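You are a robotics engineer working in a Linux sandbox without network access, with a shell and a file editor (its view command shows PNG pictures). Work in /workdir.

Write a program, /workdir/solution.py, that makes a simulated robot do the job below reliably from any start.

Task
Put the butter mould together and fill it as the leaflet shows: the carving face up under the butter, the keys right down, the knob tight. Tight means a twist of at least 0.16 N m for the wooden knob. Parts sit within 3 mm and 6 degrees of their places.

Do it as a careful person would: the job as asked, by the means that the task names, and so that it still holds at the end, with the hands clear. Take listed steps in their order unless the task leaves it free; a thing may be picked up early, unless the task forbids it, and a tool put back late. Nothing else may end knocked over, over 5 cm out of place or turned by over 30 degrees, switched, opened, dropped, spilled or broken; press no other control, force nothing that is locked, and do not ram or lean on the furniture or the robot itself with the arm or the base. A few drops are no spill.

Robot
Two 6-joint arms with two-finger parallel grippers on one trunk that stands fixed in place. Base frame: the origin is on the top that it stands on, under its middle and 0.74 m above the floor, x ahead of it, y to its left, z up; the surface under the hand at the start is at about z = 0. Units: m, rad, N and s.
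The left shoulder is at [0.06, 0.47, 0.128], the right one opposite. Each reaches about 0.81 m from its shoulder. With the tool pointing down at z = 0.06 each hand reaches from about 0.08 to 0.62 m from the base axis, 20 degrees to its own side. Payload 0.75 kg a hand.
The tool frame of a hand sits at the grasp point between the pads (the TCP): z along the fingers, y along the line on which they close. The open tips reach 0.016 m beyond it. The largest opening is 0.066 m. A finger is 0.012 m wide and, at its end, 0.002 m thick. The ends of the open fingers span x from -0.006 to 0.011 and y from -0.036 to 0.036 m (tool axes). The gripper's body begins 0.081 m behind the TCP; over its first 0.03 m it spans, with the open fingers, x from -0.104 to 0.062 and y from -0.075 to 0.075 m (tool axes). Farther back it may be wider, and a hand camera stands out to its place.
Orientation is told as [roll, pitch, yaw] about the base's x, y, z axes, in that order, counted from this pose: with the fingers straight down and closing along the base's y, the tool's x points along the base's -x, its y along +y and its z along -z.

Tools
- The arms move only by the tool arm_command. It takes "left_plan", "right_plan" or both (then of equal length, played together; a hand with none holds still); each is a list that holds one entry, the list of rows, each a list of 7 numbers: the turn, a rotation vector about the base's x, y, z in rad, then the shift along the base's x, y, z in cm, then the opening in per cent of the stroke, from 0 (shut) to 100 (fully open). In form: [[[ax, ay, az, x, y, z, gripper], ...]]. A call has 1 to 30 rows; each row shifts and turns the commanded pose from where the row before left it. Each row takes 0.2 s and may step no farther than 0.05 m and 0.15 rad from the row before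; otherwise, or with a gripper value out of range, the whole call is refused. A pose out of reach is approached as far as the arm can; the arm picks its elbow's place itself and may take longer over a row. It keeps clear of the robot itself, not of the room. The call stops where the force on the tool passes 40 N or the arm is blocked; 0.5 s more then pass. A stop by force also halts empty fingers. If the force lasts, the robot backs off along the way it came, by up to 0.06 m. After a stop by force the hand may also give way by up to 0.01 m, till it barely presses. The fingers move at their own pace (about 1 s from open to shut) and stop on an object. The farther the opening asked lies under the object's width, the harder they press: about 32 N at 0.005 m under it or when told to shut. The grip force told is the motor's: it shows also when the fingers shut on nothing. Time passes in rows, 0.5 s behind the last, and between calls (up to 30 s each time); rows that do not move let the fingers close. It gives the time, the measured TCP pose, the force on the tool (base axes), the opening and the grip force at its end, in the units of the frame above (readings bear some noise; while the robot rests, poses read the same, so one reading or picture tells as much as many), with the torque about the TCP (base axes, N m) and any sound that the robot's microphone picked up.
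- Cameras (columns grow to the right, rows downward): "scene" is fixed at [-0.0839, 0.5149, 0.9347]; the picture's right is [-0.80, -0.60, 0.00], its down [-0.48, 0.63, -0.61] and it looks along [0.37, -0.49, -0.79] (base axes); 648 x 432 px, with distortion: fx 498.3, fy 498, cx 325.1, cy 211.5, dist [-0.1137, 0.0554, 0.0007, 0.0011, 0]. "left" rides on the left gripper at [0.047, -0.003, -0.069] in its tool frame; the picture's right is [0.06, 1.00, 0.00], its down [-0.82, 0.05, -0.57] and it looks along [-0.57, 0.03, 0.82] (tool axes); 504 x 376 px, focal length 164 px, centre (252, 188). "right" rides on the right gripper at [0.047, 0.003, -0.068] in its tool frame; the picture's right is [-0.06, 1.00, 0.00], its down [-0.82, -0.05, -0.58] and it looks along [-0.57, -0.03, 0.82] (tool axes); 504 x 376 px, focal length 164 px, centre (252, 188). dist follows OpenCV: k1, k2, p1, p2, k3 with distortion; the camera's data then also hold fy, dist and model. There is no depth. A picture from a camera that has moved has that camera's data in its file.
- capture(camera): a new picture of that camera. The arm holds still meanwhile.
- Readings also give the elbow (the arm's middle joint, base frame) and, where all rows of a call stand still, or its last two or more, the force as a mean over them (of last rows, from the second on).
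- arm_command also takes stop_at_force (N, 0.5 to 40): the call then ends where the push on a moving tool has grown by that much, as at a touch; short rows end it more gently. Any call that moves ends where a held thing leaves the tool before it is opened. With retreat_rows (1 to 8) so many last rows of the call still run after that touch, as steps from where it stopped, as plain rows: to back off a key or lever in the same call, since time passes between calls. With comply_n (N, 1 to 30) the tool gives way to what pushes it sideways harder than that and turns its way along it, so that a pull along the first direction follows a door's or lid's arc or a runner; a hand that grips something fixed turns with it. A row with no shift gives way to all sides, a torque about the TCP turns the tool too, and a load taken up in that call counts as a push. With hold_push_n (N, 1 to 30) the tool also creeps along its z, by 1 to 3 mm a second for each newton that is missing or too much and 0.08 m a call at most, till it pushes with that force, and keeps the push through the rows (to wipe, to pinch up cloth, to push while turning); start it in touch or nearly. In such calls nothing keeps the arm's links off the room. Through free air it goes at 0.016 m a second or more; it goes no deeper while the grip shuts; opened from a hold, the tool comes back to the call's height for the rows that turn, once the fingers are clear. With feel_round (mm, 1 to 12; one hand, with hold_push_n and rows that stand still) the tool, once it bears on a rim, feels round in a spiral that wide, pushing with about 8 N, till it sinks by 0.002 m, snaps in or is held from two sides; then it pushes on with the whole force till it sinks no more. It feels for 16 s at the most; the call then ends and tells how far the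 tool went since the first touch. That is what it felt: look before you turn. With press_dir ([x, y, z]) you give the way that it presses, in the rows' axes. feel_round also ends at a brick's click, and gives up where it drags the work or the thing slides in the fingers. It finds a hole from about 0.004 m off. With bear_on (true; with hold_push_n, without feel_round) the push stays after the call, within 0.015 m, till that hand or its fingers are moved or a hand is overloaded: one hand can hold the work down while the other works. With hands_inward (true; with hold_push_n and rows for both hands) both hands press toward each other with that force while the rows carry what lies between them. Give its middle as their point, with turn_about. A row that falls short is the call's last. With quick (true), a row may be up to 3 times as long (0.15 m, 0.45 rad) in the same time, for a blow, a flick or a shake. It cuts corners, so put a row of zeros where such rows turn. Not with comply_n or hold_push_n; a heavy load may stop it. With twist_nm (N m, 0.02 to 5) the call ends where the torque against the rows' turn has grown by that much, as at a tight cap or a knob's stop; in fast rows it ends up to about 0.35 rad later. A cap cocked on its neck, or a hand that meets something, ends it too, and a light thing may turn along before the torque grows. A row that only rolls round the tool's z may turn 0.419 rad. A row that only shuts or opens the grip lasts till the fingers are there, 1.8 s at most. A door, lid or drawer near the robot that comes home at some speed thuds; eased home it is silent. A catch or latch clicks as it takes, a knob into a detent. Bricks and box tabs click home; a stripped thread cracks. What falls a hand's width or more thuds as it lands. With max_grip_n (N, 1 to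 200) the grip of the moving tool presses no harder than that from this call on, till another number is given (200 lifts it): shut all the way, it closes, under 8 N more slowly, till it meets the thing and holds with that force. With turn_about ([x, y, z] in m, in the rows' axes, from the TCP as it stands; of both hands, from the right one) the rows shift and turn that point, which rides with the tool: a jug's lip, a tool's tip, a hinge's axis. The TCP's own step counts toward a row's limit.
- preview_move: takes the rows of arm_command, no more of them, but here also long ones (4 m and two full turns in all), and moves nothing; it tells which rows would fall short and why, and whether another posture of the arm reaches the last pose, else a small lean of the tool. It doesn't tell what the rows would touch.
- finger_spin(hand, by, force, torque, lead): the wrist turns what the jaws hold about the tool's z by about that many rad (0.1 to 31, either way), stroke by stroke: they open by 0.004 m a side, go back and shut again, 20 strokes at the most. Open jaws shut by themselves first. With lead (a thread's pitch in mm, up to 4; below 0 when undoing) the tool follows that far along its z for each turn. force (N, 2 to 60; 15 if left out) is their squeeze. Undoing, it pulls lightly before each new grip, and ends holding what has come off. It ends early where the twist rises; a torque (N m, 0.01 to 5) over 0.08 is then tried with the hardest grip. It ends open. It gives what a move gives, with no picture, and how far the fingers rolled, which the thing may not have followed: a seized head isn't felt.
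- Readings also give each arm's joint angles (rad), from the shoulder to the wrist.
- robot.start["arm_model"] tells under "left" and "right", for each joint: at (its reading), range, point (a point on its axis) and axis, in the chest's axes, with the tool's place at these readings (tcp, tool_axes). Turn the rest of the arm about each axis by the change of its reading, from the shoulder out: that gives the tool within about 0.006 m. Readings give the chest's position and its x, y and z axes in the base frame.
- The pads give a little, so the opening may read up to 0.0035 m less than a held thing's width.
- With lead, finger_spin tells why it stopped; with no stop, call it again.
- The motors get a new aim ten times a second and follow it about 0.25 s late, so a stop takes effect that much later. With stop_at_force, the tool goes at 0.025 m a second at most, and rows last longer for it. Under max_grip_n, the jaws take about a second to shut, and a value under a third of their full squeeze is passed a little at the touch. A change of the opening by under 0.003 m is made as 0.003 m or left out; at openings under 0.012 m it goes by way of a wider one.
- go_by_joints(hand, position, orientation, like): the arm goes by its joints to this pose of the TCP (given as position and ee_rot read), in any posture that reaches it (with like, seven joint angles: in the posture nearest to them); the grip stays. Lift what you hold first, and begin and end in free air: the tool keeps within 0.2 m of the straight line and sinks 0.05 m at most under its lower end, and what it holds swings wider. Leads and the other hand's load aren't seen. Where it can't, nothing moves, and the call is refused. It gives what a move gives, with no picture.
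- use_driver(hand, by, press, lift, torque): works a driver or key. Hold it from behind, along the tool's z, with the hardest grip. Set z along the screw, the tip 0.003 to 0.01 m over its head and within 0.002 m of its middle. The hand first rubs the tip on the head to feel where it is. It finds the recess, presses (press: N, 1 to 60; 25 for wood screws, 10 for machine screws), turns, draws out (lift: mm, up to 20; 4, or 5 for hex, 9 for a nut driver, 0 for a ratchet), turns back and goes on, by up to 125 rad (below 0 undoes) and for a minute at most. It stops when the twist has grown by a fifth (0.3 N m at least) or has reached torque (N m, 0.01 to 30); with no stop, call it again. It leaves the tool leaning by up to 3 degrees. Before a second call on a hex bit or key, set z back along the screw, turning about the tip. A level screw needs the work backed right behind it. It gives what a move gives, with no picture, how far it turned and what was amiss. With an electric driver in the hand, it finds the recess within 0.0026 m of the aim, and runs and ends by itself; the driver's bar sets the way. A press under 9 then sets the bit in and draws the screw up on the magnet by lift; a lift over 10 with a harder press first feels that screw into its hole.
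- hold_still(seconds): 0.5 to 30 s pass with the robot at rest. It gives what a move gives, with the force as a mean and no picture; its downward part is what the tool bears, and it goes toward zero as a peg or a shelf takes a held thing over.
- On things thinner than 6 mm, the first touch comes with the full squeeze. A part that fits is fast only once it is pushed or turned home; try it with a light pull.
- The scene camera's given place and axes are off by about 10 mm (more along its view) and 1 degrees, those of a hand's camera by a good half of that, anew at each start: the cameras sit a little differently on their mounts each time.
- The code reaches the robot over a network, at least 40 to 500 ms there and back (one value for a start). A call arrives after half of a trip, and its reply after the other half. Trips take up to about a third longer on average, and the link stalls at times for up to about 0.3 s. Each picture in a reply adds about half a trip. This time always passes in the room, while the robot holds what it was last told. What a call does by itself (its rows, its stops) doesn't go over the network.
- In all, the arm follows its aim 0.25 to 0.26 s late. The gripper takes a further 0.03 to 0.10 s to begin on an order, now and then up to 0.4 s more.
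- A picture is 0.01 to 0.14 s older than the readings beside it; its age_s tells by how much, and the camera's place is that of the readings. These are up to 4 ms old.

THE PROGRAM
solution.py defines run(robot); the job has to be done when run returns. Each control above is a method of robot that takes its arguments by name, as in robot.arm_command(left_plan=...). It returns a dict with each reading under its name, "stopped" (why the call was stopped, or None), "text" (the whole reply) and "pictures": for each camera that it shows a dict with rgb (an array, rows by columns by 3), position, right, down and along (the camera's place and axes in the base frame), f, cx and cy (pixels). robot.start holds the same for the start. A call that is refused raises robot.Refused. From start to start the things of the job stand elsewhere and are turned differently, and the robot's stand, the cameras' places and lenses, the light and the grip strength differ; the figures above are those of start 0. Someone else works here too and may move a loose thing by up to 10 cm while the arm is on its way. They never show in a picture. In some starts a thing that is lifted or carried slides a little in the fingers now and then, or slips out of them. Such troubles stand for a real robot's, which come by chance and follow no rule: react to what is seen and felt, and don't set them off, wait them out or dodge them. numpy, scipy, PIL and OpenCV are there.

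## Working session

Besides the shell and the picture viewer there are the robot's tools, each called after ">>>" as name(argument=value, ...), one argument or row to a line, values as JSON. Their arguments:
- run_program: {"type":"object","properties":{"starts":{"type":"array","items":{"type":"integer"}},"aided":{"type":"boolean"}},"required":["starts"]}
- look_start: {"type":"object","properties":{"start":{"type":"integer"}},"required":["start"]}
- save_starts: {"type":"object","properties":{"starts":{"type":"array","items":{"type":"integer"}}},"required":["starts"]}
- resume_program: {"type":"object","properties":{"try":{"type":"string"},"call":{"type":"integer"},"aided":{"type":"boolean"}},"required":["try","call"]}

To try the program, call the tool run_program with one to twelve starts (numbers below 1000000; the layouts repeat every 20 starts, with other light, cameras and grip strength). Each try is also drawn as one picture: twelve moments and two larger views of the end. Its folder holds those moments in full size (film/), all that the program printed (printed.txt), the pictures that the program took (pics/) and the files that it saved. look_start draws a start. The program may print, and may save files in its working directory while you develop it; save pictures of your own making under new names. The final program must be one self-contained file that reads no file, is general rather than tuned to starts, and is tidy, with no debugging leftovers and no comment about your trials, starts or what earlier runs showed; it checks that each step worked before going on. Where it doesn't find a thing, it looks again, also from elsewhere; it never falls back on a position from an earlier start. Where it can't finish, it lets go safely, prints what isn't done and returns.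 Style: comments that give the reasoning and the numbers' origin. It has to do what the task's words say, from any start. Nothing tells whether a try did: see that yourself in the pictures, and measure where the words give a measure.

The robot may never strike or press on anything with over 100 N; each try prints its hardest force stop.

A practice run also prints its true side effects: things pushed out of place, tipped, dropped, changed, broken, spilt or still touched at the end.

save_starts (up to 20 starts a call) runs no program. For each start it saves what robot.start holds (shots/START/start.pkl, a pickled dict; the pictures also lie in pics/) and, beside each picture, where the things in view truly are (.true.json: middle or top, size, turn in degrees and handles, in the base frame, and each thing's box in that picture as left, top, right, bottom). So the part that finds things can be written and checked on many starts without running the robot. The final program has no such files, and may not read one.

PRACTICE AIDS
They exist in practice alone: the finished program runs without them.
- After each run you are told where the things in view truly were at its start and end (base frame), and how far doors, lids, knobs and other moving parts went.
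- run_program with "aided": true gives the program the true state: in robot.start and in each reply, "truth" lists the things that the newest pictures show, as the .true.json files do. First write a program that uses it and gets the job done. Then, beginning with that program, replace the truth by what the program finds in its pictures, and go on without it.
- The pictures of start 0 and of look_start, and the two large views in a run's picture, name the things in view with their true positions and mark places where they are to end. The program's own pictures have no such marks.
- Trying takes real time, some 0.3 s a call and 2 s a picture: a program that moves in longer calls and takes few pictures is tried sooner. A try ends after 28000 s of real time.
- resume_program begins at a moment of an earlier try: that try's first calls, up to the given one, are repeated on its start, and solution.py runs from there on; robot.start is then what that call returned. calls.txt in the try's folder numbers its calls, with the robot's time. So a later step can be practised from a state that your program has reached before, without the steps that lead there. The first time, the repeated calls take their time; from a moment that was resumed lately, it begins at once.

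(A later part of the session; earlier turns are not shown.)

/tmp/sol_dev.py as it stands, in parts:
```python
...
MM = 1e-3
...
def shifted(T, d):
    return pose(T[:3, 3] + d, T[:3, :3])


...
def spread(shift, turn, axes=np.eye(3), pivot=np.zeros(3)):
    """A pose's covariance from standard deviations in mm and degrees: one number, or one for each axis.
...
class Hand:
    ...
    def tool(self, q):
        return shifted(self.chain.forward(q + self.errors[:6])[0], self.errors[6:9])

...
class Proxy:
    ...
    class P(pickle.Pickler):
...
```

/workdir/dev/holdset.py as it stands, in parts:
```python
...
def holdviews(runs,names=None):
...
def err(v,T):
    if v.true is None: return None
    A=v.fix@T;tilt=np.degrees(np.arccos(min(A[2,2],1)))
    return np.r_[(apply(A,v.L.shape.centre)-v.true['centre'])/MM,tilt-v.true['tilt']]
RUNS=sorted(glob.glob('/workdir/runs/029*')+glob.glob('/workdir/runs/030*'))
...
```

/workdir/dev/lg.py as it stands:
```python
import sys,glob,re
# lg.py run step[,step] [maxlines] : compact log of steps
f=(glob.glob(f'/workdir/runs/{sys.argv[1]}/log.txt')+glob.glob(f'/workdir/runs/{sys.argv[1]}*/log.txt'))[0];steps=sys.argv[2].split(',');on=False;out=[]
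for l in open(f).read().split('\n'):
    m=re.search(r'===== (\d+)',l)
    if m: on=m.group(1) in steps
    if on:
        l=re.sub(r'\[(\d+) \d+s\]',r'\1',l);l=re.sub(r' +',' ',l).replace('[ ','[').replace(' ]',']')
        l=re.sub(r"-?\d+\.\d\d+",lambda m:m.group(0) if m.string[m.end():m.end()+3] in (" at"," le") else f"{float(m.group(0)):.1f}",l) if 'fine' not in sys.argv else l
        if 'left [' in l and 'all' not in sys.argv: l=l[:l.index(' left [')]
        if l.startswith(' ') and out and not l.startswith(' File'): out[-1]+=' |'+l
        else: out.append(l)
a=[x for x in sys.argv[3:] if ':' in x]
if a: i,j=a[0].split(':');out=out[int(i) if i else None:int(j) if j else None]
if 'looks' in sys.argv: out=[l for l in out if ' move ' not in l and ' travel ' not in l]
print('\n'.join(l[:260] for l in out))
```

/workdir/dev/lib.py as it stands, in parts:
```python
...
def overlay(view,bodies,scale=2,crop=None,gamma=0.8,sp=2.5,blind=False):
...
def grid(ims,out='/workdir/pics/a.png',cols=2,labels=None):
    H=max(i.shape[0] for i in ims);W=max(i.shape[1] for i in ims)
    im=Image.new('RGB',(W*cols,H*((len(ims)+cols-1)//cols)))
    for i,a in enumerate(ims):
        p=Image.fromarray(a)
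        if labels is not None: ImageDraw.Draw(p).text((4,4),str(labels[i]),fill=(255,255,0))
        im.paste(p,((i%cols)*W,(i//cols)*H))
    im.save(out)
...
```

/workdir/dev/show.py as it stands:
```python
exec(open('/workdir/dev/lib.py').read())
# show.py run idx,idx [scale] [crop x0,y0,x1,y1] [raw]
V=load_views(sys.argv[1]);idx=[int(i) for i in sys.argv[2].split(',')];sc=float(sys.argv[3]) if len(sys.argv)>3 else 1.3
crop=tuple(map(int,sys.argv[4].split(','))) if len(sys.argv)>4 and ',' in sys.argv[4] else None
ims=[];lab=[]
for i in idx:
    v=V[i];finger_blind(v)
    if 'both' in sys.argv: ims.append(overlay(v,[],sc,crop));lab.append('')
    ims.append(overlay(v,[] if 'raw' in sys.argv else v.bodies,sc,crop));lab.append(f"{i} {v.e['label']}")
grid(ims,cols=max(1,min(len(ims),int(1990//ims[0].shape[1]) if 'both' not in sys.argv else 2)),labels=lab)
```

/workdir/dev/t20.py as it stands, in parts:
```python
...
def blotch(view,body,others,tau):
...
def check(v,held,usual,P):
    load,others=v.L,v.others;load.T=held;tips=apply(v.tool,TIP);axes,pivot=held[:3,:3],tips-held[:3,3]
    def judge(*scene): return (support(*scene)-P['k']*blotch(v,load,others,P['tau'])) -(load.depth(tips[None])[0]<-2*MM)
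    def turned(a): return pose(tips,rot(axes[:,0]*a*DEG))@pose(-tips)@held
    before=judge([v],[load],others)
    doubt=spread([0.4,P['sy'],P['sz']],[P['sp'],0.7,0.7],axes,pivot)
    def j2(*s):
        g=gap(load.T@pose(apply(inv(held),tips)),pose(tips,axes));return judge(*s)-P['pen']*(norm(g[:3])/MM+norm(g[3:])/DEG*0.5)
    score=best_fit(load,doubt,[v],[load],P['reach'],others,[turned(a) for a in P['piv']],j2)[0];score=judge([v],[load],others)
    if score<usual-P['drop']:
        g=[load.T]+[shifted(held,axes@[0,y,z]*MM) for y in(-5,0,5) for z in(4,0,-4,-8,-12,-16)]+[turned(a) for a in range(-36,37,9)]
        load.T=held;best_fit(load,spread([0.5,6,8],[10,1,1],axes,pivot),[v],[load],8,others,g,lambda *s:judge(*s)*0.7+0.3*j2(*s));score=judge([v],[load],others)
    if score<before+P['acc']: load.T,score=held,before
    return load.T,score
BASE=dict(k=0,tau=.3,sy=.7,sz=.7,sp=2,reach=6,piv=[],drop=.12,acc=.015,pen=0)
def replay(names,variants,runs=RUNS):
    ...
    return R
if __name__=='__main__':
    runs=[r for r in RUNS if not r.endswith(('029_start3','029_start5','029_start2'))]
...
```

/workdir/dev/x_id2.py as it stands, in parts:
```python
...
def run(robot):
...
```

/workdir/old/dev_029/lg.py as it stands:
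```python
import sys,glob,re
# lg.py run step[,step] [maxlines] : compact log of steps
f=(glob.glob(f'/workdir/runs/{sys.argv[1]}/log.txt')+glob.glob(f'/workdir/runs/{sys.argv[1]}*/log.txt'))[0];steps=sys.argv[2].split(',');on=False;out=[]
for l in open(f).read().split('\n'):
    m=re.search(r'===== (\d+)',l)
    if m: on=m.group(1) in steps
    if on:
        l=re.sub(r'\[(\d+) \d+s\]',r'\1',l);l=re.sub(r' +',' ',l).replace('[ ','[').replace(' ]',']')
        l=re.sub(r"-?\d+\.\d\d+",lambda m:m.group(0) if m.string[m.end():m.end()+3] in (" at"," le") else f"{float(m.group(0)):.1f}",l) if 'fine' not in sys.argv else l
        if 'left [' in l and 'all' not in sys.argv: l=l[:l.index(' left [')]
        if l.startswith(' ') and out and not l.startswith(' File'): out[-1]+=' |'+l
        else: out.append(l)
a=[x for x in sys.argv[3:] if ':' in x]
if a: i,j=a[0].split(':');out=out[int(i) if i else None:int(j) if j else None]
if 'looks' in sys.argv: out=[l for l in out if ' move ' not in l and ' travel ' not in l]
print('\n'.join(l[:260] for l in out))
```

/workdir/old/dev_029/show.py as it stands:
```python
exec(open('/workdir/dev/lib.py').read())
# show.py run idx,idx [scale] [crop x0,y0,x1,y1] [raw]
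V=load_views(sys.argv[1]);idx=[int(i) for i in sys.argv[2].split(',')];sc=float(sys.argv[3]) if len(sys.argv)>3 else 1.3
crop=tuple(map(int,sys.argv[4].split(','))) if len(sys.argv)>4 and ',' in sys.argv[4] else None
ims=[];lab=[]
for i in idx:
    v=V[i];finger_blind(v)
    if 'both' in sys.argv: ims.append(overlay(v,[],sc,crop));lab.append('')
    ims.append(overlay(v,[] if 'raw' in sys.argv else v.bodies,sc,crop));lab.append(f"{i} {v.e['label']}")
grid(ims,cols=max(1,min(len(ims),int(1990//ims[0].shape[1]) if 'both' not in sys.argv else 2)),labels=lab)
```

```bash
cd /workdir; cat > dev/t21.py <<'E'
exec(open('/workdir/dev/holdset.py').read())
runs=[r for r in RUNS if not r.endswith(('029_start3','029_start5','029_start2'))]
for v in holdviews(runs,sys.argv[1].split(',')):
    if v.first: H=v.e['hold'];n=0;print(f'\n{v.run[1:]}#{v.i} tilt{np.degrees(np.arcsin(v.tool[1,2])):.0f}',end=' ')
    n+=1
    if v.true and n<=5:
        e=-err(v,v.tool@H);print(f'[{e[1]:.0f} {e[2]:.0f} {e[3]:.0f}]',end=' ')
E
time timeout 570 python3 dev/t21.py key; python3 dev/t21.py 'end board,carved block,butter,presser,knob' 
```

```text
29_start10#75 tilt30 [0 0 0] [-0 -3 1] [0 -3 0] [-1 -3 1] [-3 -3 -3] 
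29_start10#85 tilt-15 [1 0 -0] [-0 -1 -0] [-0 -1 -0] [-1 0 0] [-1 0 -1] 
29_start10#96 tilt10 [0 0 0] [-1 -0 -0] [-0 -1 0] [-1 -0 -0] [-0 -1 -1] 
29_start10#106 tilt10 [1 0 1] [0 -3 1] [-0 -3 -0] [-2 -2 1] [-1 -2 -2] 
29_start11#73 tilt44 [-1 -0 0] [0 -2 -1] [-1 -1 1] [-1 -1 1] [-1 -1 0] 
29_start11#83 tilt-30 [2 1 -1] [-2 -0 0] [-1 -0 1] [-1 0 1] [-1 1 1] 
29_start11#93 tilt20 [-1 0 0] [-1 -2 -1] [-1 0 1] [-1 -0 1] [-0 0 1] 
29_start11#103 tilt-15 [1 1 -0] [-0 -1 0] [-1 1 0] [-1 0 1] [-1 1 1] 
29_start15#73 tilt45 [-0 -0 0] [1 -2 1] [-0 -1 1] [-0 -1 1] [-1 -1 1] 
29_start15#84 tilt-31 [1 1 -1] [-1 0 0] [-1 -0 1] [-1 -0 0] [-1 0 1] 
29_start15#94 tilt15 [-0 0 0] [-1 -1 -0] [-1 -1 -0] [-0 -0 -0] [-0 -0 -0] 
29_start15#104 tilt-5 [-0 1 -0] [1 -1 1] [-0 -0 1] [0 -0 -1] [-1 0 -0] 
29_start6#77 tilt30 [-1 0 0] [-1 -1 -0] [-2 -0 -0] [-2 -0 -0] [-2 0 -0] 
29_start6#87 tilt-15 [1 1 0] [-1 -2 1] [-1 -0 -0] [-2 0 -1] [-2 0 -0] 
29_start6#98 tilt15 [0 0 1] [-1 -1 1] [-0 0 0] [-0 -1 -1] [-1 0 0] 
29_start6#108 tilt-15 [1 0 -0] [-1 0 0] [-0 0 -0] [-0 0 -1] [-0 -0 -1] 
29_start7#73 tilt5 [0 0 -0] [-0 -0 -0] [0 -1 -0] [2 -2 -1] [-1 -0 1] 
29_start7#83 tilt-5 [1 0 -0] [-1 -0 -0] [1 -3 0] [1 -1 0] [-1 -1 0] 
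29_start7#94 tilt-4 [2 0 1] [1 -0 0] [-0 -2 0] [-0 0 1] [-0 0 1] 
29_start7#104 tilt5 [-0 -0 0] [-0 -1 -0] [-0 -2 -1] [-0 0 0] [0 0 -0] 
29_start8#83 tilt35 [-1 0 -0] [-1 -1 -0] [-1 -1 -0] [0 -0 -0] [-0 -0 1] 
29_start8#93 tilt-15 [3 1 -1] [-1 0 1] [-1 1 -0] [-1 1 -1] [-1 0 -0] 
29_start8#106 tilt15 [0 1 1] [0 0 1] [-1 0 0] [-0 0 0] [0 0 1] 
29_start8#116 tilt-15 [2 1 -1] [-1 -0 0] [-2 0 1] [-2 0 1] [-0 1 0] 
29_start9#77 tilt15 [-1 1 0] [-1 -0 -0] [-1 0 1] [0 -2 1] [-0 -1 0] 
29_start9#88 tilt-15 [1 0 1] [-0 -3 0] [-1 -0 -0] [-1 -0 -1] [-1 -0 -1] 
29_start9#102 tilt15 [-0 -0 1] [-1 -0 0] [-1 -1 0] [-1 -1 0] [-1 -1 0] 
29_start9#112 tilt-14 [1 1 -0] [-1 -1 0] [-1 -1 -0] [-0 -1 -0] [-0 -1 -1] 
30_start4#83 tilt35 [-0 0 -0] [-0 -1 1] [1 -1 -0] [0 -1 1] [0 -1 1] 
30_start4#93 tilt-20 [0 0 1] [1 -1 -1] [-1 -2 -1] [-1 -1 -1] [-0 -1 -1] 
30_start4#103 tilt10 [1 -0 1] [-0 -3 1] [-0 -3 -0] [0 -3 -0] [-0 -3 0] 
30_start4#116 tilt17 [0 -0 1] [-0 -0 1] [-0 -0 1] [0 1 1] [-1 1 -0] 
30_start4#125 tilt-10 [-0 -0 -1] [-0 -3 -1] [-1 -3 -1] [0 -3 -1] [-0 -2 -1] 
30_start7#90 tilt5 [-0 -0 -0] [-1 -0 0] [-0 0 -0] [-0 -0 -0] [0 -2 -0] 
30_start7#100 tilt5 [0 -0 1] [1 -1 0] [0 -0 1] [0 -0 1] [1 -0 -1] 
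30_start7#110 tilt-5 [2 1 1] [1 -0 -0] [1 -0 -0] [-0 -1 -0] [-2 -3 -1] 
30_start7#123 tilt-10 [2 1 1] [1 2 2] [-1 -1 2] [1 2 2] [1 3 2] 
30_start7#132 tilt5 [1 1 1] [-1 -1 0] [-1 -1 -0] [-2 -5 -1] [-2 -2 1] 
30_start7#148 tilt-3 [-0 -1 0] [1 -1 -0] [1 -0 -0] [-0 -0 0] [-1 1 1] 
29_start0#21 tilt-40 [0 -0 -1] [0 -1 1] [0 -1 1] [-1 -1 -0] [1 -0 1] 
29_start10#21 tilt-15 [-0 1 -0] [0 -1 1] [-0 -1 -0] [1 -1 -1] [1 -1 -0] 
29_start10#30 tilt-20 [0 -1 -0] [0 -0 -0] [1 0 -0] [1 -0 0] [1 -1 -2] 
29_start10#39 tilt-0 [1 -0 1] [0 -4 -0] [0 -5 -1] [0 -4 -1] [0 -3 -0] 
29_start10#117 tilt0 [0 2 0] [-1 0 -0] [0 1 0] [-0 1 0] [0 1 0] 
29_start10#125 tilt2 [-2 -3 -1] [-1 -4 1] [-1 -4 -3] [-1 -4 -3] [-0 -4 -6] 
29_start10#133 tilt-0 [1 2 -0] [0 -0 1] [0 0 1] [-0 -0 1] 
29_start10#140 tilt0 [0 0 -1] [-1 0 0] [-0 0 1] [-0 -0 0] [-0 -0 0] 
29_start11#21 tilt-11 [-1 0 -1] [1 -1 -0] [0 0 1] [0 -0 -0] [0 -1 0] 
29_start11#29 tilt-10 [1 -1 -0] [1 -0 0] [0 0 -1] [0 0 -1] [1 -0 -1] 
29_start11#37 tilt-0 [-0 0 -0] [-0 -1 1] [-1 -1 1] [0 -1 1] [-1 0 1] 
29_start11#113 tilt16 [1 1 -3] [0 -0 2] [1 -1 1] [1 0 1] [3 -2 0] 
29_start11#121 tilt5 [1 -1 -1] [1 -2 1] [1 -1 1] [1 -2 3] [1 -2 -3] 
29_start11#130 tilt-0 [1 1 -0] [-0 2 1] [1 2 0] [0 2 1] 
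29_start11#137 tilt1 [1 1 -1] [-0 -1 1] [0 1 1] [0 -0 0] 
29_start15#21 tilt-15 [-1 -0 -1] [1 -1 1] [1 -1 1] [0 -1 -0] [1 -1 -0] 
29_start15#29 tilt-15 [0 -1 -0] [1 -0 0] [0 0 -0] [0 -0 -0] [0 -0 -0] 
29_start15#37 tilt-0 [-1 -1 -0] [-1 -5 -0] [-0 -5 -0] [1 -4 -0] [-0 -4 -0] 
29_start15#118 tilt-0 [-1 1 -1] [-1 0 2] [-1 0 2] [-1 0 2] [-1 -1 1] 
29_start15#126 tilt6 [1 -1 -1] [-1 -1 -0] [-1 -2 0] [-0 -2 -0] [-0 -1 -2] 
29_start15#134 tilt0 [0 1 1] [1 1 -0] [1 -0 1] [1 0 -1] 
29_start15#141 tilt0 [-0 0 -1] [1 0 -0] [-0 -0 -0] [-0 -0 1] [0 -1 1] 
29_start4#21 tilt-10 [0 1 -0] [2 -2 2] [1 -2 -0] [1 -2 -2] [2 -2 -2] 
29_start6#21 tilt-10 [-0 0 -0] [0 -0 -0] [-0 -1 -0] [1 -0 1] [-0 -1 1] 
29_start6#29 tilt-5 [-0 0 -1] [1 -0 -0] [1 0 -0] [1 0 -1] [1 0 -1] 
29_start6#40 tilt-1 [1 -1 0] [1 0 -0] [-0 -0 -0] [-1 0 -1] [-0 0 -1] 
29_start6#118 tilt14 [-1 4 -5] [-1 4 5] [0 4 4] [0 3 4] [-0 3 4] 
29_start6#126 tilt6 [1 -1 -1] [-0 -2 1] [0 -1 -0] [0 -2 1] [-0 -1 -0] 
29_start6#134 tilt-0 [1 2 -1] [0 1 0] [-0 0 1] [-0 0 1] 
29_start6#141 tilt1 [-0 1 -1] [-0 -0 1] [0 -0 1] [-0 -1 1] [0 -1 1] 
29_start7#21 tilt-35 [0 -0 -0] [0 -1 1] [1 0 1] [0 0 -0] [-0 -0 -0] 
29_start7#29 tilt-20 [0 0 -0] [0 -1 -0] [-0 -1 -0] [-1 -1 -0] [-0 -1 -1] 
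29_start7#37 tilt-15 
29_start7#114 tilt-0 [-1 1 -2] [-1 0 3] [-1 1 2] [-0 1 1] [-1 1 1] 
29_start7#122 tilt-5 [0 -1 -0] [-0 -2 1] [-0 -2 -0] [-0 -2 -0] [0 -2 -0] 
29_start7#130 tilt-0 [1 1 -0] [1 -0 -0] [0 1 -0] [-0 -0 -0] 
29_start8#21 tilt-10 [0 -0 0] [1 -0 -0] [-0 -0 -0] [-0 -1 0] [1 -1 -0] 
29_start8#30 tilt-10 [1 0 -0] [1 -0 -0] [1 0 -0] [2 0 1] [-0 0 -0] 
29_start8#39 tilt0 [-0 -1 0] [2 -0 -1] [-0 -1 -0] [1 0 -1] [0 -1 -1] 
29_start8#126 tilt0 [0 1 -2] [1 0 2] [0 0 2] [1 -0 1] [1 1 1] 
29_start8#134 tilt7 [2 -1 -2] [2 -2 2] [2 -3 -1] [3 -3 4] [3 -2 7] 
29_start8#142 tilt-0 [2 1 -1] [1 1 1] [1 0 -1] [-0 -0 -0] 
29_start8#149 tilt1 [0 0 -0] [1 -0 1] [-0 -0 1] [-1 -0 -1] 
29_start9#21 tilt-5 [-1 0 0] [1 -3 2] [1 -4 -2] [1 -3 -2] [-0 -3 -2] 
29_start9#30 tilt-15 [-1 1 1] [1 -5 0] [0 -6 -0] [0 -5 -2] [1 -5 -2] 
29_start9#39 tilt-15 [-1 0 -0] [0 -1 -0] [0 -1 -1] [-1 -0 -1] [-0 -0 -1] 
29_start9#125 tilt14 [-1 -1 -2] [-1 -1 1] [-1 -2 2] [1 -2 10] [5 -3 26] 
29_start9#133 tilt-13 [0 -2 -1] [-0 -2 4] [-1 -1 28] [-0 0 15] [-2 0 5] 
29_start9#142 tilt-0 [1 0 -0] [-0 -1 -0] [1 -0 -0] [0 -0 -0] [0 -1 -1] 
30_start4#21 tilt-10 [0 1 -0] [1 -0 0] [1 0 0] [1 -1 -1] [1 -0 -0] 
30_start4#31 tilt0 [-0 0 -0] [-1 -4 3] [-1 -3 -1] [-1 -4 -1] [-1 -4 -1] 
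30_start4#41 tilt-0 [-1 -1 -0] [-1 -1 -0] [0 -1 0] [0 -0 -0] [-0 1 -0] 
30_start4#135 tilt3 [-1 1 -2] [-0 -0 -2] [1 1 -2] [0 0 -2] [0 0 1] 
30_start4#145 tilt1 [0 -0 -0] [-0 -3 -1] [-1 -3 -0] [-1 -3 -1] [-2 -4 1] 
30_start4#155 tilt-0 [-1 1 -1] [-1 -0 0] [-1 -0 -0] [-1 -0 1] [-1 -0 -0] 
30_start4#163 tilt-0 [-2 1 -0] [-1 -0 -0] [-1 -1 -0] [-2 -0 -0] [-1 -0 -0] 
30_start7#21 tilt-35 [-1 -0 1] [2 -8 -1] [1 -7 -3] [2 -7 -1] [2 -8 -1] 
30_start7#31 tilt-20 [1 -0 -0] [1 -1 -0] [1 -0 -0] [1 -1 -0] [0 -0 -0] 
30_start7#41 tilt-15 [0 -0 -0] [0 -3 -0] [-1 -2 -1] [-1 -2 -1] [-1 -3 5] 
30_start7#53 tilt-26 [2 0 -5] [3 -3 1] [3 -2 0] [3 -1 0] [3 -1 0] 
30_start7#159 tilt2 [0 2 -2] 
30_start7#175 tilt3 [0 2 -2] [-1 1 -1] [0 1 -1] [-0 1 -1] [1 1 -1] 
30_start7#186 tilt-5 [0 -1 -1] [0 -2 1] [-1 -2 1] [-1 -2 1] [-1 -2 1] 
30_start7#197 tilt-0 [1 1 -0] [-0 2 1] [-1 1 1] [1 2 0] 
real	0m5.711s
user	0m6.067s
sys	0m0.705s
```

```bash
cd /workdir; python3 - <<'E'
s=open('dev/t20.py').read()
s=s.replace("[turned(a) for a in P['piv']],j2)","[turned(a) for a in P['piv']]+[shifted(held,z*MM*Z) for z in P['sl']],j2)")
s=s.replace("BASE=dict(","BASE=dict(sl=[],wy=6,")
s=s.replace("spread([0.5,6,8],[10,1,1],axes,pivot)","spread([0.5,P['wy'],8],[10,1,1],axes,pivot)").replace("for y in(-5,0,5)","for y in((-5,0,5) if P['wy']>3 else (0,))")
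s=s[:s.index("if __name__")]
open('dev/t20.py','w').write(s)
E
cat > dev/t22.py <<'E'
exec(open('/workdir/dev/t20.py').read())
runs=[r for r in RUNS if not r.endswith(('029_start3','029_start5','029_start2'))]
B=dict(piv=[-8,-4,4,8],sl=[-4,-8],k=1,sy=.15,sz=2,sp=2,wy=.3)
V=[{**B,**eval(a)} for a in sys.argv[2:]]
replay(sys.argv[1].split(','),V,runs)
E
(timeout 570 python3 dev/t22.py key 'dict()' 'dict(k=0)' 'dict(k=.5)' > /tmp/a.txt &  timeout 570 python3 dev/t22.py key 'dict(sy=.05)' 'dict(acc=.03)' 'dict(tau=.2)' > /tmp/b.txt; wait); cut -c1-520 /tmp/a.txt /tmp/b.txt
```

```text
===== {'piv': [-8, -4, 4, 8], 'sl': [-4, -8], 'k': 1, 'sy': 0.15, 'sz': 2, 'sp': 2, 'wy': 0.3}
key 262 mean [ 0.04  0.52  0.25 -0.16] sd [0.46 0.76 0.96 0.85]
   bad 13 9_start15#80[-1.2 -2.   0.   5.6] 9_start7#76[ 0.3 -1.3  2.4  0.3] 0_start4#95[1.5 0.4 2.5 0.3] 0_start7#104[-0.1  0.6 -0.8  3.3] 0_start7#114[0.4 2.3 3.3 0.8] 0_start7#116[-0.4  2.6  2.6 -0.5] 0_start7#127[-0.7 -0.5 -2.3 -2.2] 0_start7#135[0.3 2.1 6.1 0.6] 0_start7#136[ 1.6  1.5  3.1 -1. ] 0_start7#137[ 0.5  2.3  2.1 -3. ] 0_start7#139[ 0.8  3.2  2.2 -1.1] 0_start7#140[ 1.   2.6  2.3 -4. ] 0_start7#142[0.8 2.2 3.1 0.2]
===== {'piv': [-8, -4, 4, 8], 'sl': [-4, -8], 'k': 0, 'sy': 0.15, 'sz': 2, 'sp': 2, 'wy': 0.3}
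key 262 mean [ 0.02  0.54  0.11 -0.53] sd [0.49 1.25 0.95 1.81]
   bad 35 9_start10#81[0.5 2.7 0.7 3.1] 9_start15#80[-1.1 -1.9  0.1  5.3] 9_start15#107[ 0.3 -1.4 -0.7 -2.8] 9_start15#108[-0.1 -1.8 -1.1 -2.3] 9_start15#109[ 0.  -1.6 -1.7 -3.1] 9_start6#101[ 0.1 -1.   0.   3.9] 9_start7#76[ 0.  -1.7  2.4  0.8] 9_start9#89[-0.3  0.   3.  -0.6] 9_start9#93[ 0.1 -0.3  0.3 -2.5] 0_start4#95[1.4 0.3 2.8 0.3] 0_start4#108[-0.4 -0.8 -0.7 -2.4] 0_start4#109[-0.1 -0.9 -1.1 -2.3] 0_start4#111[-0.5 -1.2 -0.1 -3.5] 0_start4#112[-0.7 -2.9 -1.3 -1.4]
===== {'piv': [-8, -4, 4, 8], 'sl': [-4, -8], 'k': 0.5, 'sy': 0.15, 'sz': 2, 'sp': 2, 'wy': 0.3}
key 262 mean [ 0.03  0.63  0.13 -0.44] sd [0.49 1.15 0.91 1.68]
   bad 27 9_start15#80[-1.1 -1.9  0.1  5.4] 9_start6#101[ 0.1 -0.4  0.   2.9] 9_start7#76[ 0.3 -1.3  2.4  0.3] 9_start9#89[-0.3  0.   3.  -0.6] 0_start4#95[1.4 0.4 2.7 0.4] 0_start4#108[-0.4 -0.8 -0.7 -2.4] 0_start4#111[-0.2 -0.8 -0.  -2.5] 0_start4#112[-0.5 -1.1 -0.9 -2.5] 0_start7#104[-0.1  0.6 -0.8  3.3] 0_start7#114[0.4 2.3 3.3 0.8] 0_start7#115[-0.6  2.6  1.9 -1.7] 0_start7#116[-0.7  4.5  1.6 -0.3] 0_start7#117[-1.   3.7  0.8 -3.6] 0_start7#118[-0.6  4.8  0.  -2.2]
===== {'piv': [-8, -4, 4, 8], 'sl': [-4, -8], 'k': 1, 'sy': 0.05, 'sz': 2, 'sp': 2, 'wy': 0.3}
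key 262 mean [ 0.03  0.59  0.24 -0.23] sd [0.47 0.97 0.97 1.13]
   bad 22 9_start15#80[-1.  -1.6  0.1  4.6] 9_start15#109[ 0.1  0.5 -0.   2.4] 9_start6#101[ 0.1 -0.5 -0.   3. ] 9_start7#76[ 0.3 -1.3  2.4  0.3] 0_start4#95[1.4 0.4 2.7 0.4] 0_start7#104[-0.1  0.6 -0.8  3.3] 0_start7#114[0.4 2.3 3.3 0.8] 0_start7#115[-0.5  2.7  1.9 -1.6] 0_start7#116[-0.7  4.5  1.6 -0.3] 0_start7#117[-1.   3.7  0.8 -3.7] 0_start7#118[-0.6  4.8 -0.  -2.2] 0_start7#119[-0.6  3.7 -0.4 -7. ] 0_start7#120[-1.1  4.7 -1.8 -3.6] 0_start7#121[-1.4  5.7 -1.3 -8.2]
===== {'piv': [-8, -4, 4, 8], 'sl': [-4, -8], 'k': 1, 'sy': 0.15, 'sz': 2, 'sp': 2, 'wy': 0.3, 'acc': 0.03}
key 262 mean [ 0.04  0.55  0.29 -0.09] sd [0.45 0.79 0.95 0.86]
   bad 12 9_start15#80[-1.1 -2.   0.1  5.5] 9_start7#76[ 0.3 -1.3  2.4  0.3] 0_start7#114[0.4 2.3 3.3 0.8] 0_start7#116[-0.4  2.6  2.6 -0.5] 0_start7#125[-0.4  1.3  1.4 -2.4] 0_start7#127[-0.6 -0.2 -2.4 -2.5] 0_start7#135[0.3 2.1 6.1 0.6] 0_start7#136[ 1.6  1.5  3.1 -1. ] 0_start7#137[ 0.5  2.3  2.1 -3. ] 0_start7#139[ 0.8  3.2  2.2 -1.1] 0_start7#140[ 0.9  2.9  2.6 -4.5] 0_start7#142[0.7 2.2 3.1 0.2]
===== {'piv': [-8, -4, 4, 8], 'sl': [-4, -8], 'k': 1, 'sy': 0.15, 'sz': 2, 'sp': 2, 'wy': 0.3, 'tau': 0.2}
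key 262 mean [0.05 0.6  0.04 0.2 ] sd [0.46 1.02 1.72 1.85]
   bad 28 9_start15#80[-1.  -1.4  0.1  4. ] 9_start15#109[ 0.1  0.5 -0.1  2.3] 9_start6#111[-0.5  3.1 -5.3  8. ] 9_start7#75[-0.5  3.5 -6.4  8.9] 9_start7#76[ 0.2  2.1 -5.6  8.6] 9_start7#77[ 0.5  5.7 -8.6 10.3] 9_start7#78[ 0.   3.1 -7.9  9.2] 9_start7#79[-0.8  2.6 -6.3  6.5] 9_start9#78[ 1.   4.  -5.4  6.6] 9_start9#79[ 0.6  3.7 -6.   6.2] 9_start9#80[ 0.2  2.6 -4.1  6.3] 9_start9#81[ 0.7  3.3 -4.9  6.5] 9_start9#84[-0.3  0.2 -4.8  2.5] 0_start4#95[1.4 0.4 2.7 0.4]
```

```bash
cd /workdir; python3 dev/lg.py 030_start7 13 all looks fine| head -12 | cut -c1-250; cat > dev/t23.py <<'E'
exec(open('/workdir/dev/t20.py').read())
ims=[];lab=[]
for r,idx in (('029_start7',[75]),('029_start9',[78]),('029_start15',[80]),('030_start7',[114,135,136,137,140])):
    for v in holdviews([r],['key']):
        if v.i in idx:
            c=(150,90,360,300) if v.i!=135 else (42,0,462,376)
            ims+=[overlay(v,[],420/(c[2]-c[0]),c),overlay(v,v.bodies,420/(c[2]-c[0]),c)];lab+=[f'{r} {v.i} {blotch(v,v.L,v.others,.2):.2f} {blotch(v,v.L,v.others,.3):.2f}','']
grid(ims,cols=4,labels=lab)
E
python3 dev/t23.py
```

```text
447 ===== 13 key
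447 plan right key 1.30 0.0 z [0. 0.09 -1.] x [-0. -1. -0.09]
450 look#130 0.83 left [0.01 -0.1 -0.26 -0.91 -0.46 -0.79] | key 0.65 at [-85.34 -349. -12.03] [-0.05 0.06 -0.09]
452 look#131 0.84 left [-0.02 -0.34 0.01 -0.22 0.47 -0.76] | key 0.70 at [-85.4 -348.73 -11.92] [-0.15 0.09 -0.21]
454 grip 0 -> 18.1 28.6
456 true walnut [0.252, -0.435, 0.081] -90.0 1;
456 look#132 0.82 left [0.11 -0.16 -0.29 -0.73 0.12 -0.68] | load 0.69 at [-83.06 -349.15 22.43] [-0.43 -0.06 -0.29] tips [-0.2 0.99 57.89] [5.06 -0.22 -0.29]
459 true walnut [0.279, -0.147, 0.162] 90.0 5;
459 look#133 0.77 left [-0.24 0.05 0.01 -1.6 1.48 0.25] | load 0.73 at [-54.17 -58.12 105.67] [4.32 -2.74 0.38] tips [-0.16 0.29 57.93] [5.14 -0.36 -0.37] | mould 0.83 at [-0.29 -2.66 0.1] | now [-54.08 -57.43 105.32] [4.24 -2.78 0.36] | en [-0.09 -0
460 bring miss [0.97 -0.74 0.47] now [-55.24 -58.62 70.81] [0.03 0.1 -0.28] trim [0. 0. 0.]
461 true walnut [0.28, -0.146, 0.127] 89.0 0;
461 look#134 0.75 left [-0.17 0.16 -0.1 -1.56 0.86 -0.22] | load 0.76 at [-55.15 -58.7 70.7] [0.14 0.06 -0.2] tips [-0.17 0.3 57.92] [5.13 -0.36 -0.37] | mould 0.82 at [-0.33 -2.33 0.23] | now [-55.08 -58.67 70.05] [0. 0.02 -0.38] | en [-0.04 -0.05 0
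```

View /workdir/pics/a.png

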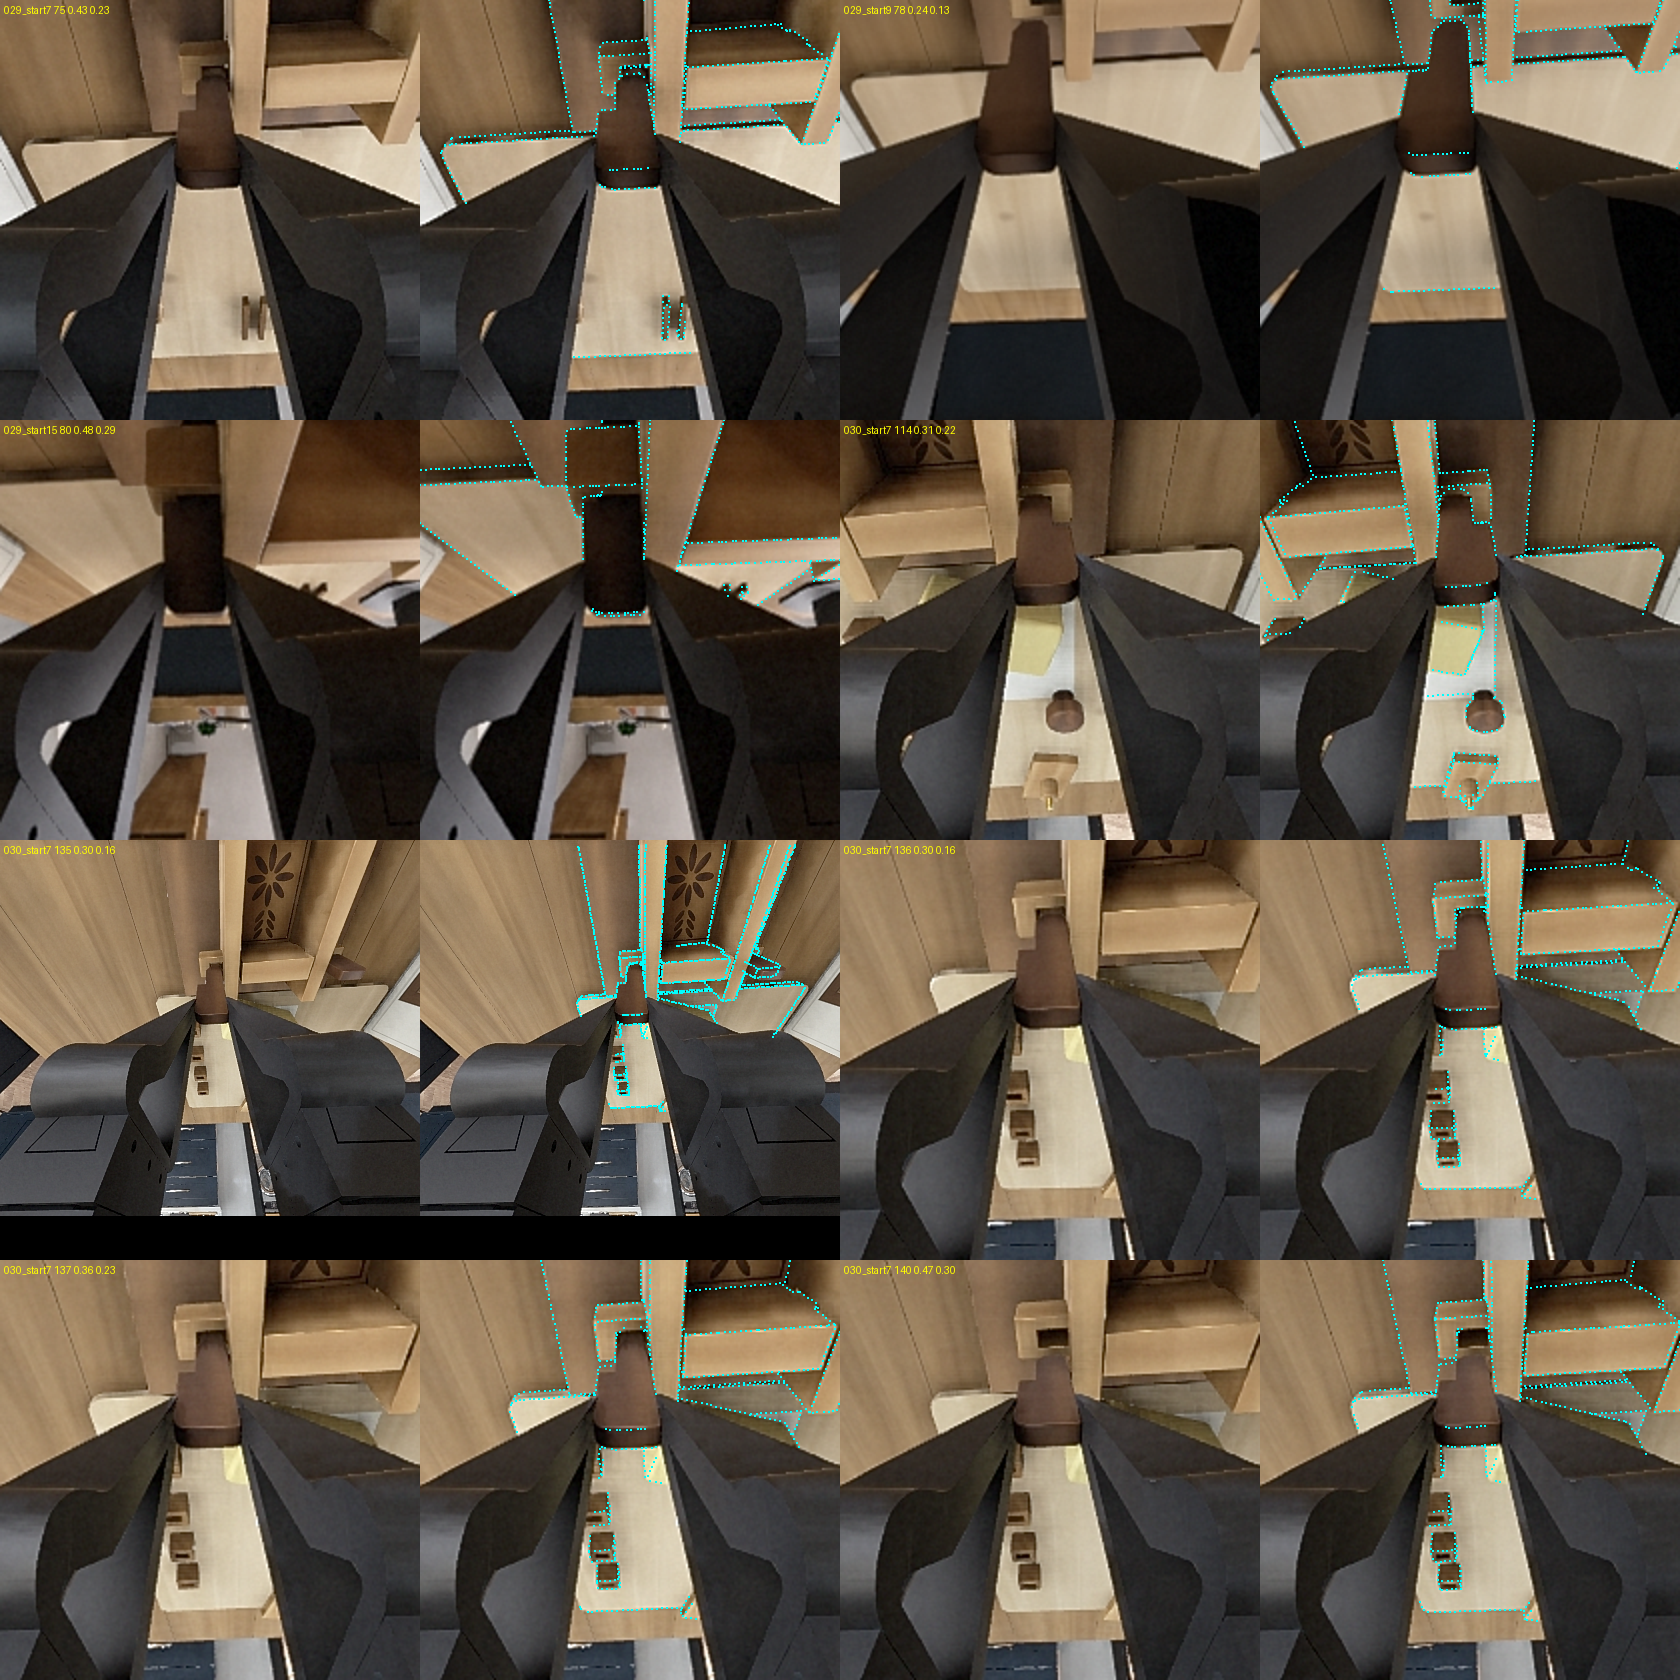

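```bash
cd /workdir; grep -A6 "look#13[3-8] " runs/030_start7/log.txt | grep -v "bring\|true" | cut -c1-150; python3 dev/show.py 030_start7 135 3.5 130,0,440,280 both
```

```text
[459 758s] look#133 0.77 left [-0.24  0.05  0.01 -1.6   1.48  0.25]
      load 0.73 at [-54.17 -58.12 105.67] [ 4.32 -2.74  0.38] tips [-0.16  0.29 57.93] [ 5.14 -0.36 -0.37]
      mould 0.83 at [-0.29 -2.66  0.1 ]
      now [-54.08 -57.43 105.32] [ 4.24 -2.78  0.36]
      en [-0.09 -0.06  0.01  0.13  0.32  0.18]
      en [-0.  0.  0. -0.  0.  0.]
--
[461 760s] look#134 0.75 left [-0.17  0.16 -0.1  -1.56  0.86 -0.22]
      load 0.76 at [-55.15 -58.7   70.7 ] [ 0.14  0.06 -0.2 ] tips [-0.17  0.3  57.92] [ 5.13 -0.36 -0.37]
      mould 0.82 at [-0.33 -2.33  0.23]
      now [-55.08 -58.67  70.05] [ 0.    0.02 -0.38]
      en [-0.04 -0.05  0.02  0.06  0.23  0.08]
      en [-0.  0.  0. -0.  0.  0.]
--
[463 762s] look#135 0.74 left [ 0.08  0.93  2.33  1.75 -4.01 -2.64]
      load 0.72 at [-52.52 -54.59  54.97] [ 2.91 -0.94 -0.05] tips [ 0.05  0.44 58.2 ] [ 7.3 -0.9 -0.6]
      mould 0.78 at [-0.91 -2.11  0.18]
      now [-52.61 -54.56  55.  ] [ 2.9  -1.02  0.02]
      en [ 0.1   0.08  0.12  0.21  0.94 -0.8 ]
      en [ 0.  0.  0. -0.  0.  0.]
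--
[468 768s] look#136 0.78 left [ 0.17  0.03  0.67 -0.02  3.72 -2.87]
      load 0.72 at [-50.13 -57.84  44.46] [0.75 0.85 0.11] tips [-0.12  0.35 58.37] [ 7.26 -0.38 -0.81]
      mould 0.83 at [-1.3  -2.58  0.09]
      now [-49.91 -57.7   43.85] [0.65 0.81 0.25]
      en [ 0.18 -0.1   0.13  0.32  0.79 -0.65]
      en [ 0.  0.  0. -0.  0. -0.]
--
[474 775s] look#137 0.78 left [-0.46  0.   -0.02 -1.57  2.27  0.81]
      load 0.68 at [-50.78 -56.56  42.93] [ 0.67 -0.34  0.33] tips [-0.13  0.35 58.36] [ 7.26 -0.38 -0.81]
      mould 0.85 at [-0.84 -2.27  0.14]
      now [-51.14 -57.04  41.83] [ 0.53 -0.51  0.25]
      en [ 0.16 -0.08  0.25  0.34  0.12 -0.42]
      en [ 0.  0.  0. -0.  0. -0.]
--
[480 782s] look#138 0.81 left [ 0.09 -0.13  0.25 -0.61  1.88 -0.93]
      load 0.65 at [-50.01 -58.37  43.49] [ 0.82 -0.07 -0.12] tips [-0.13  0.36 58.36] [ 7.26 -0.37 -0.81]
      mould 0.83 at [-1.  -2.2  0.1]
      now [-50.04 -58.67  42.5 ] [ 0.69 -0.23 -0.04]
      en [ 0.11 -0.07  0.22  0.52  0.39 -0.58]
      en [-0.  0.  0. -0.  0. -0.]
```

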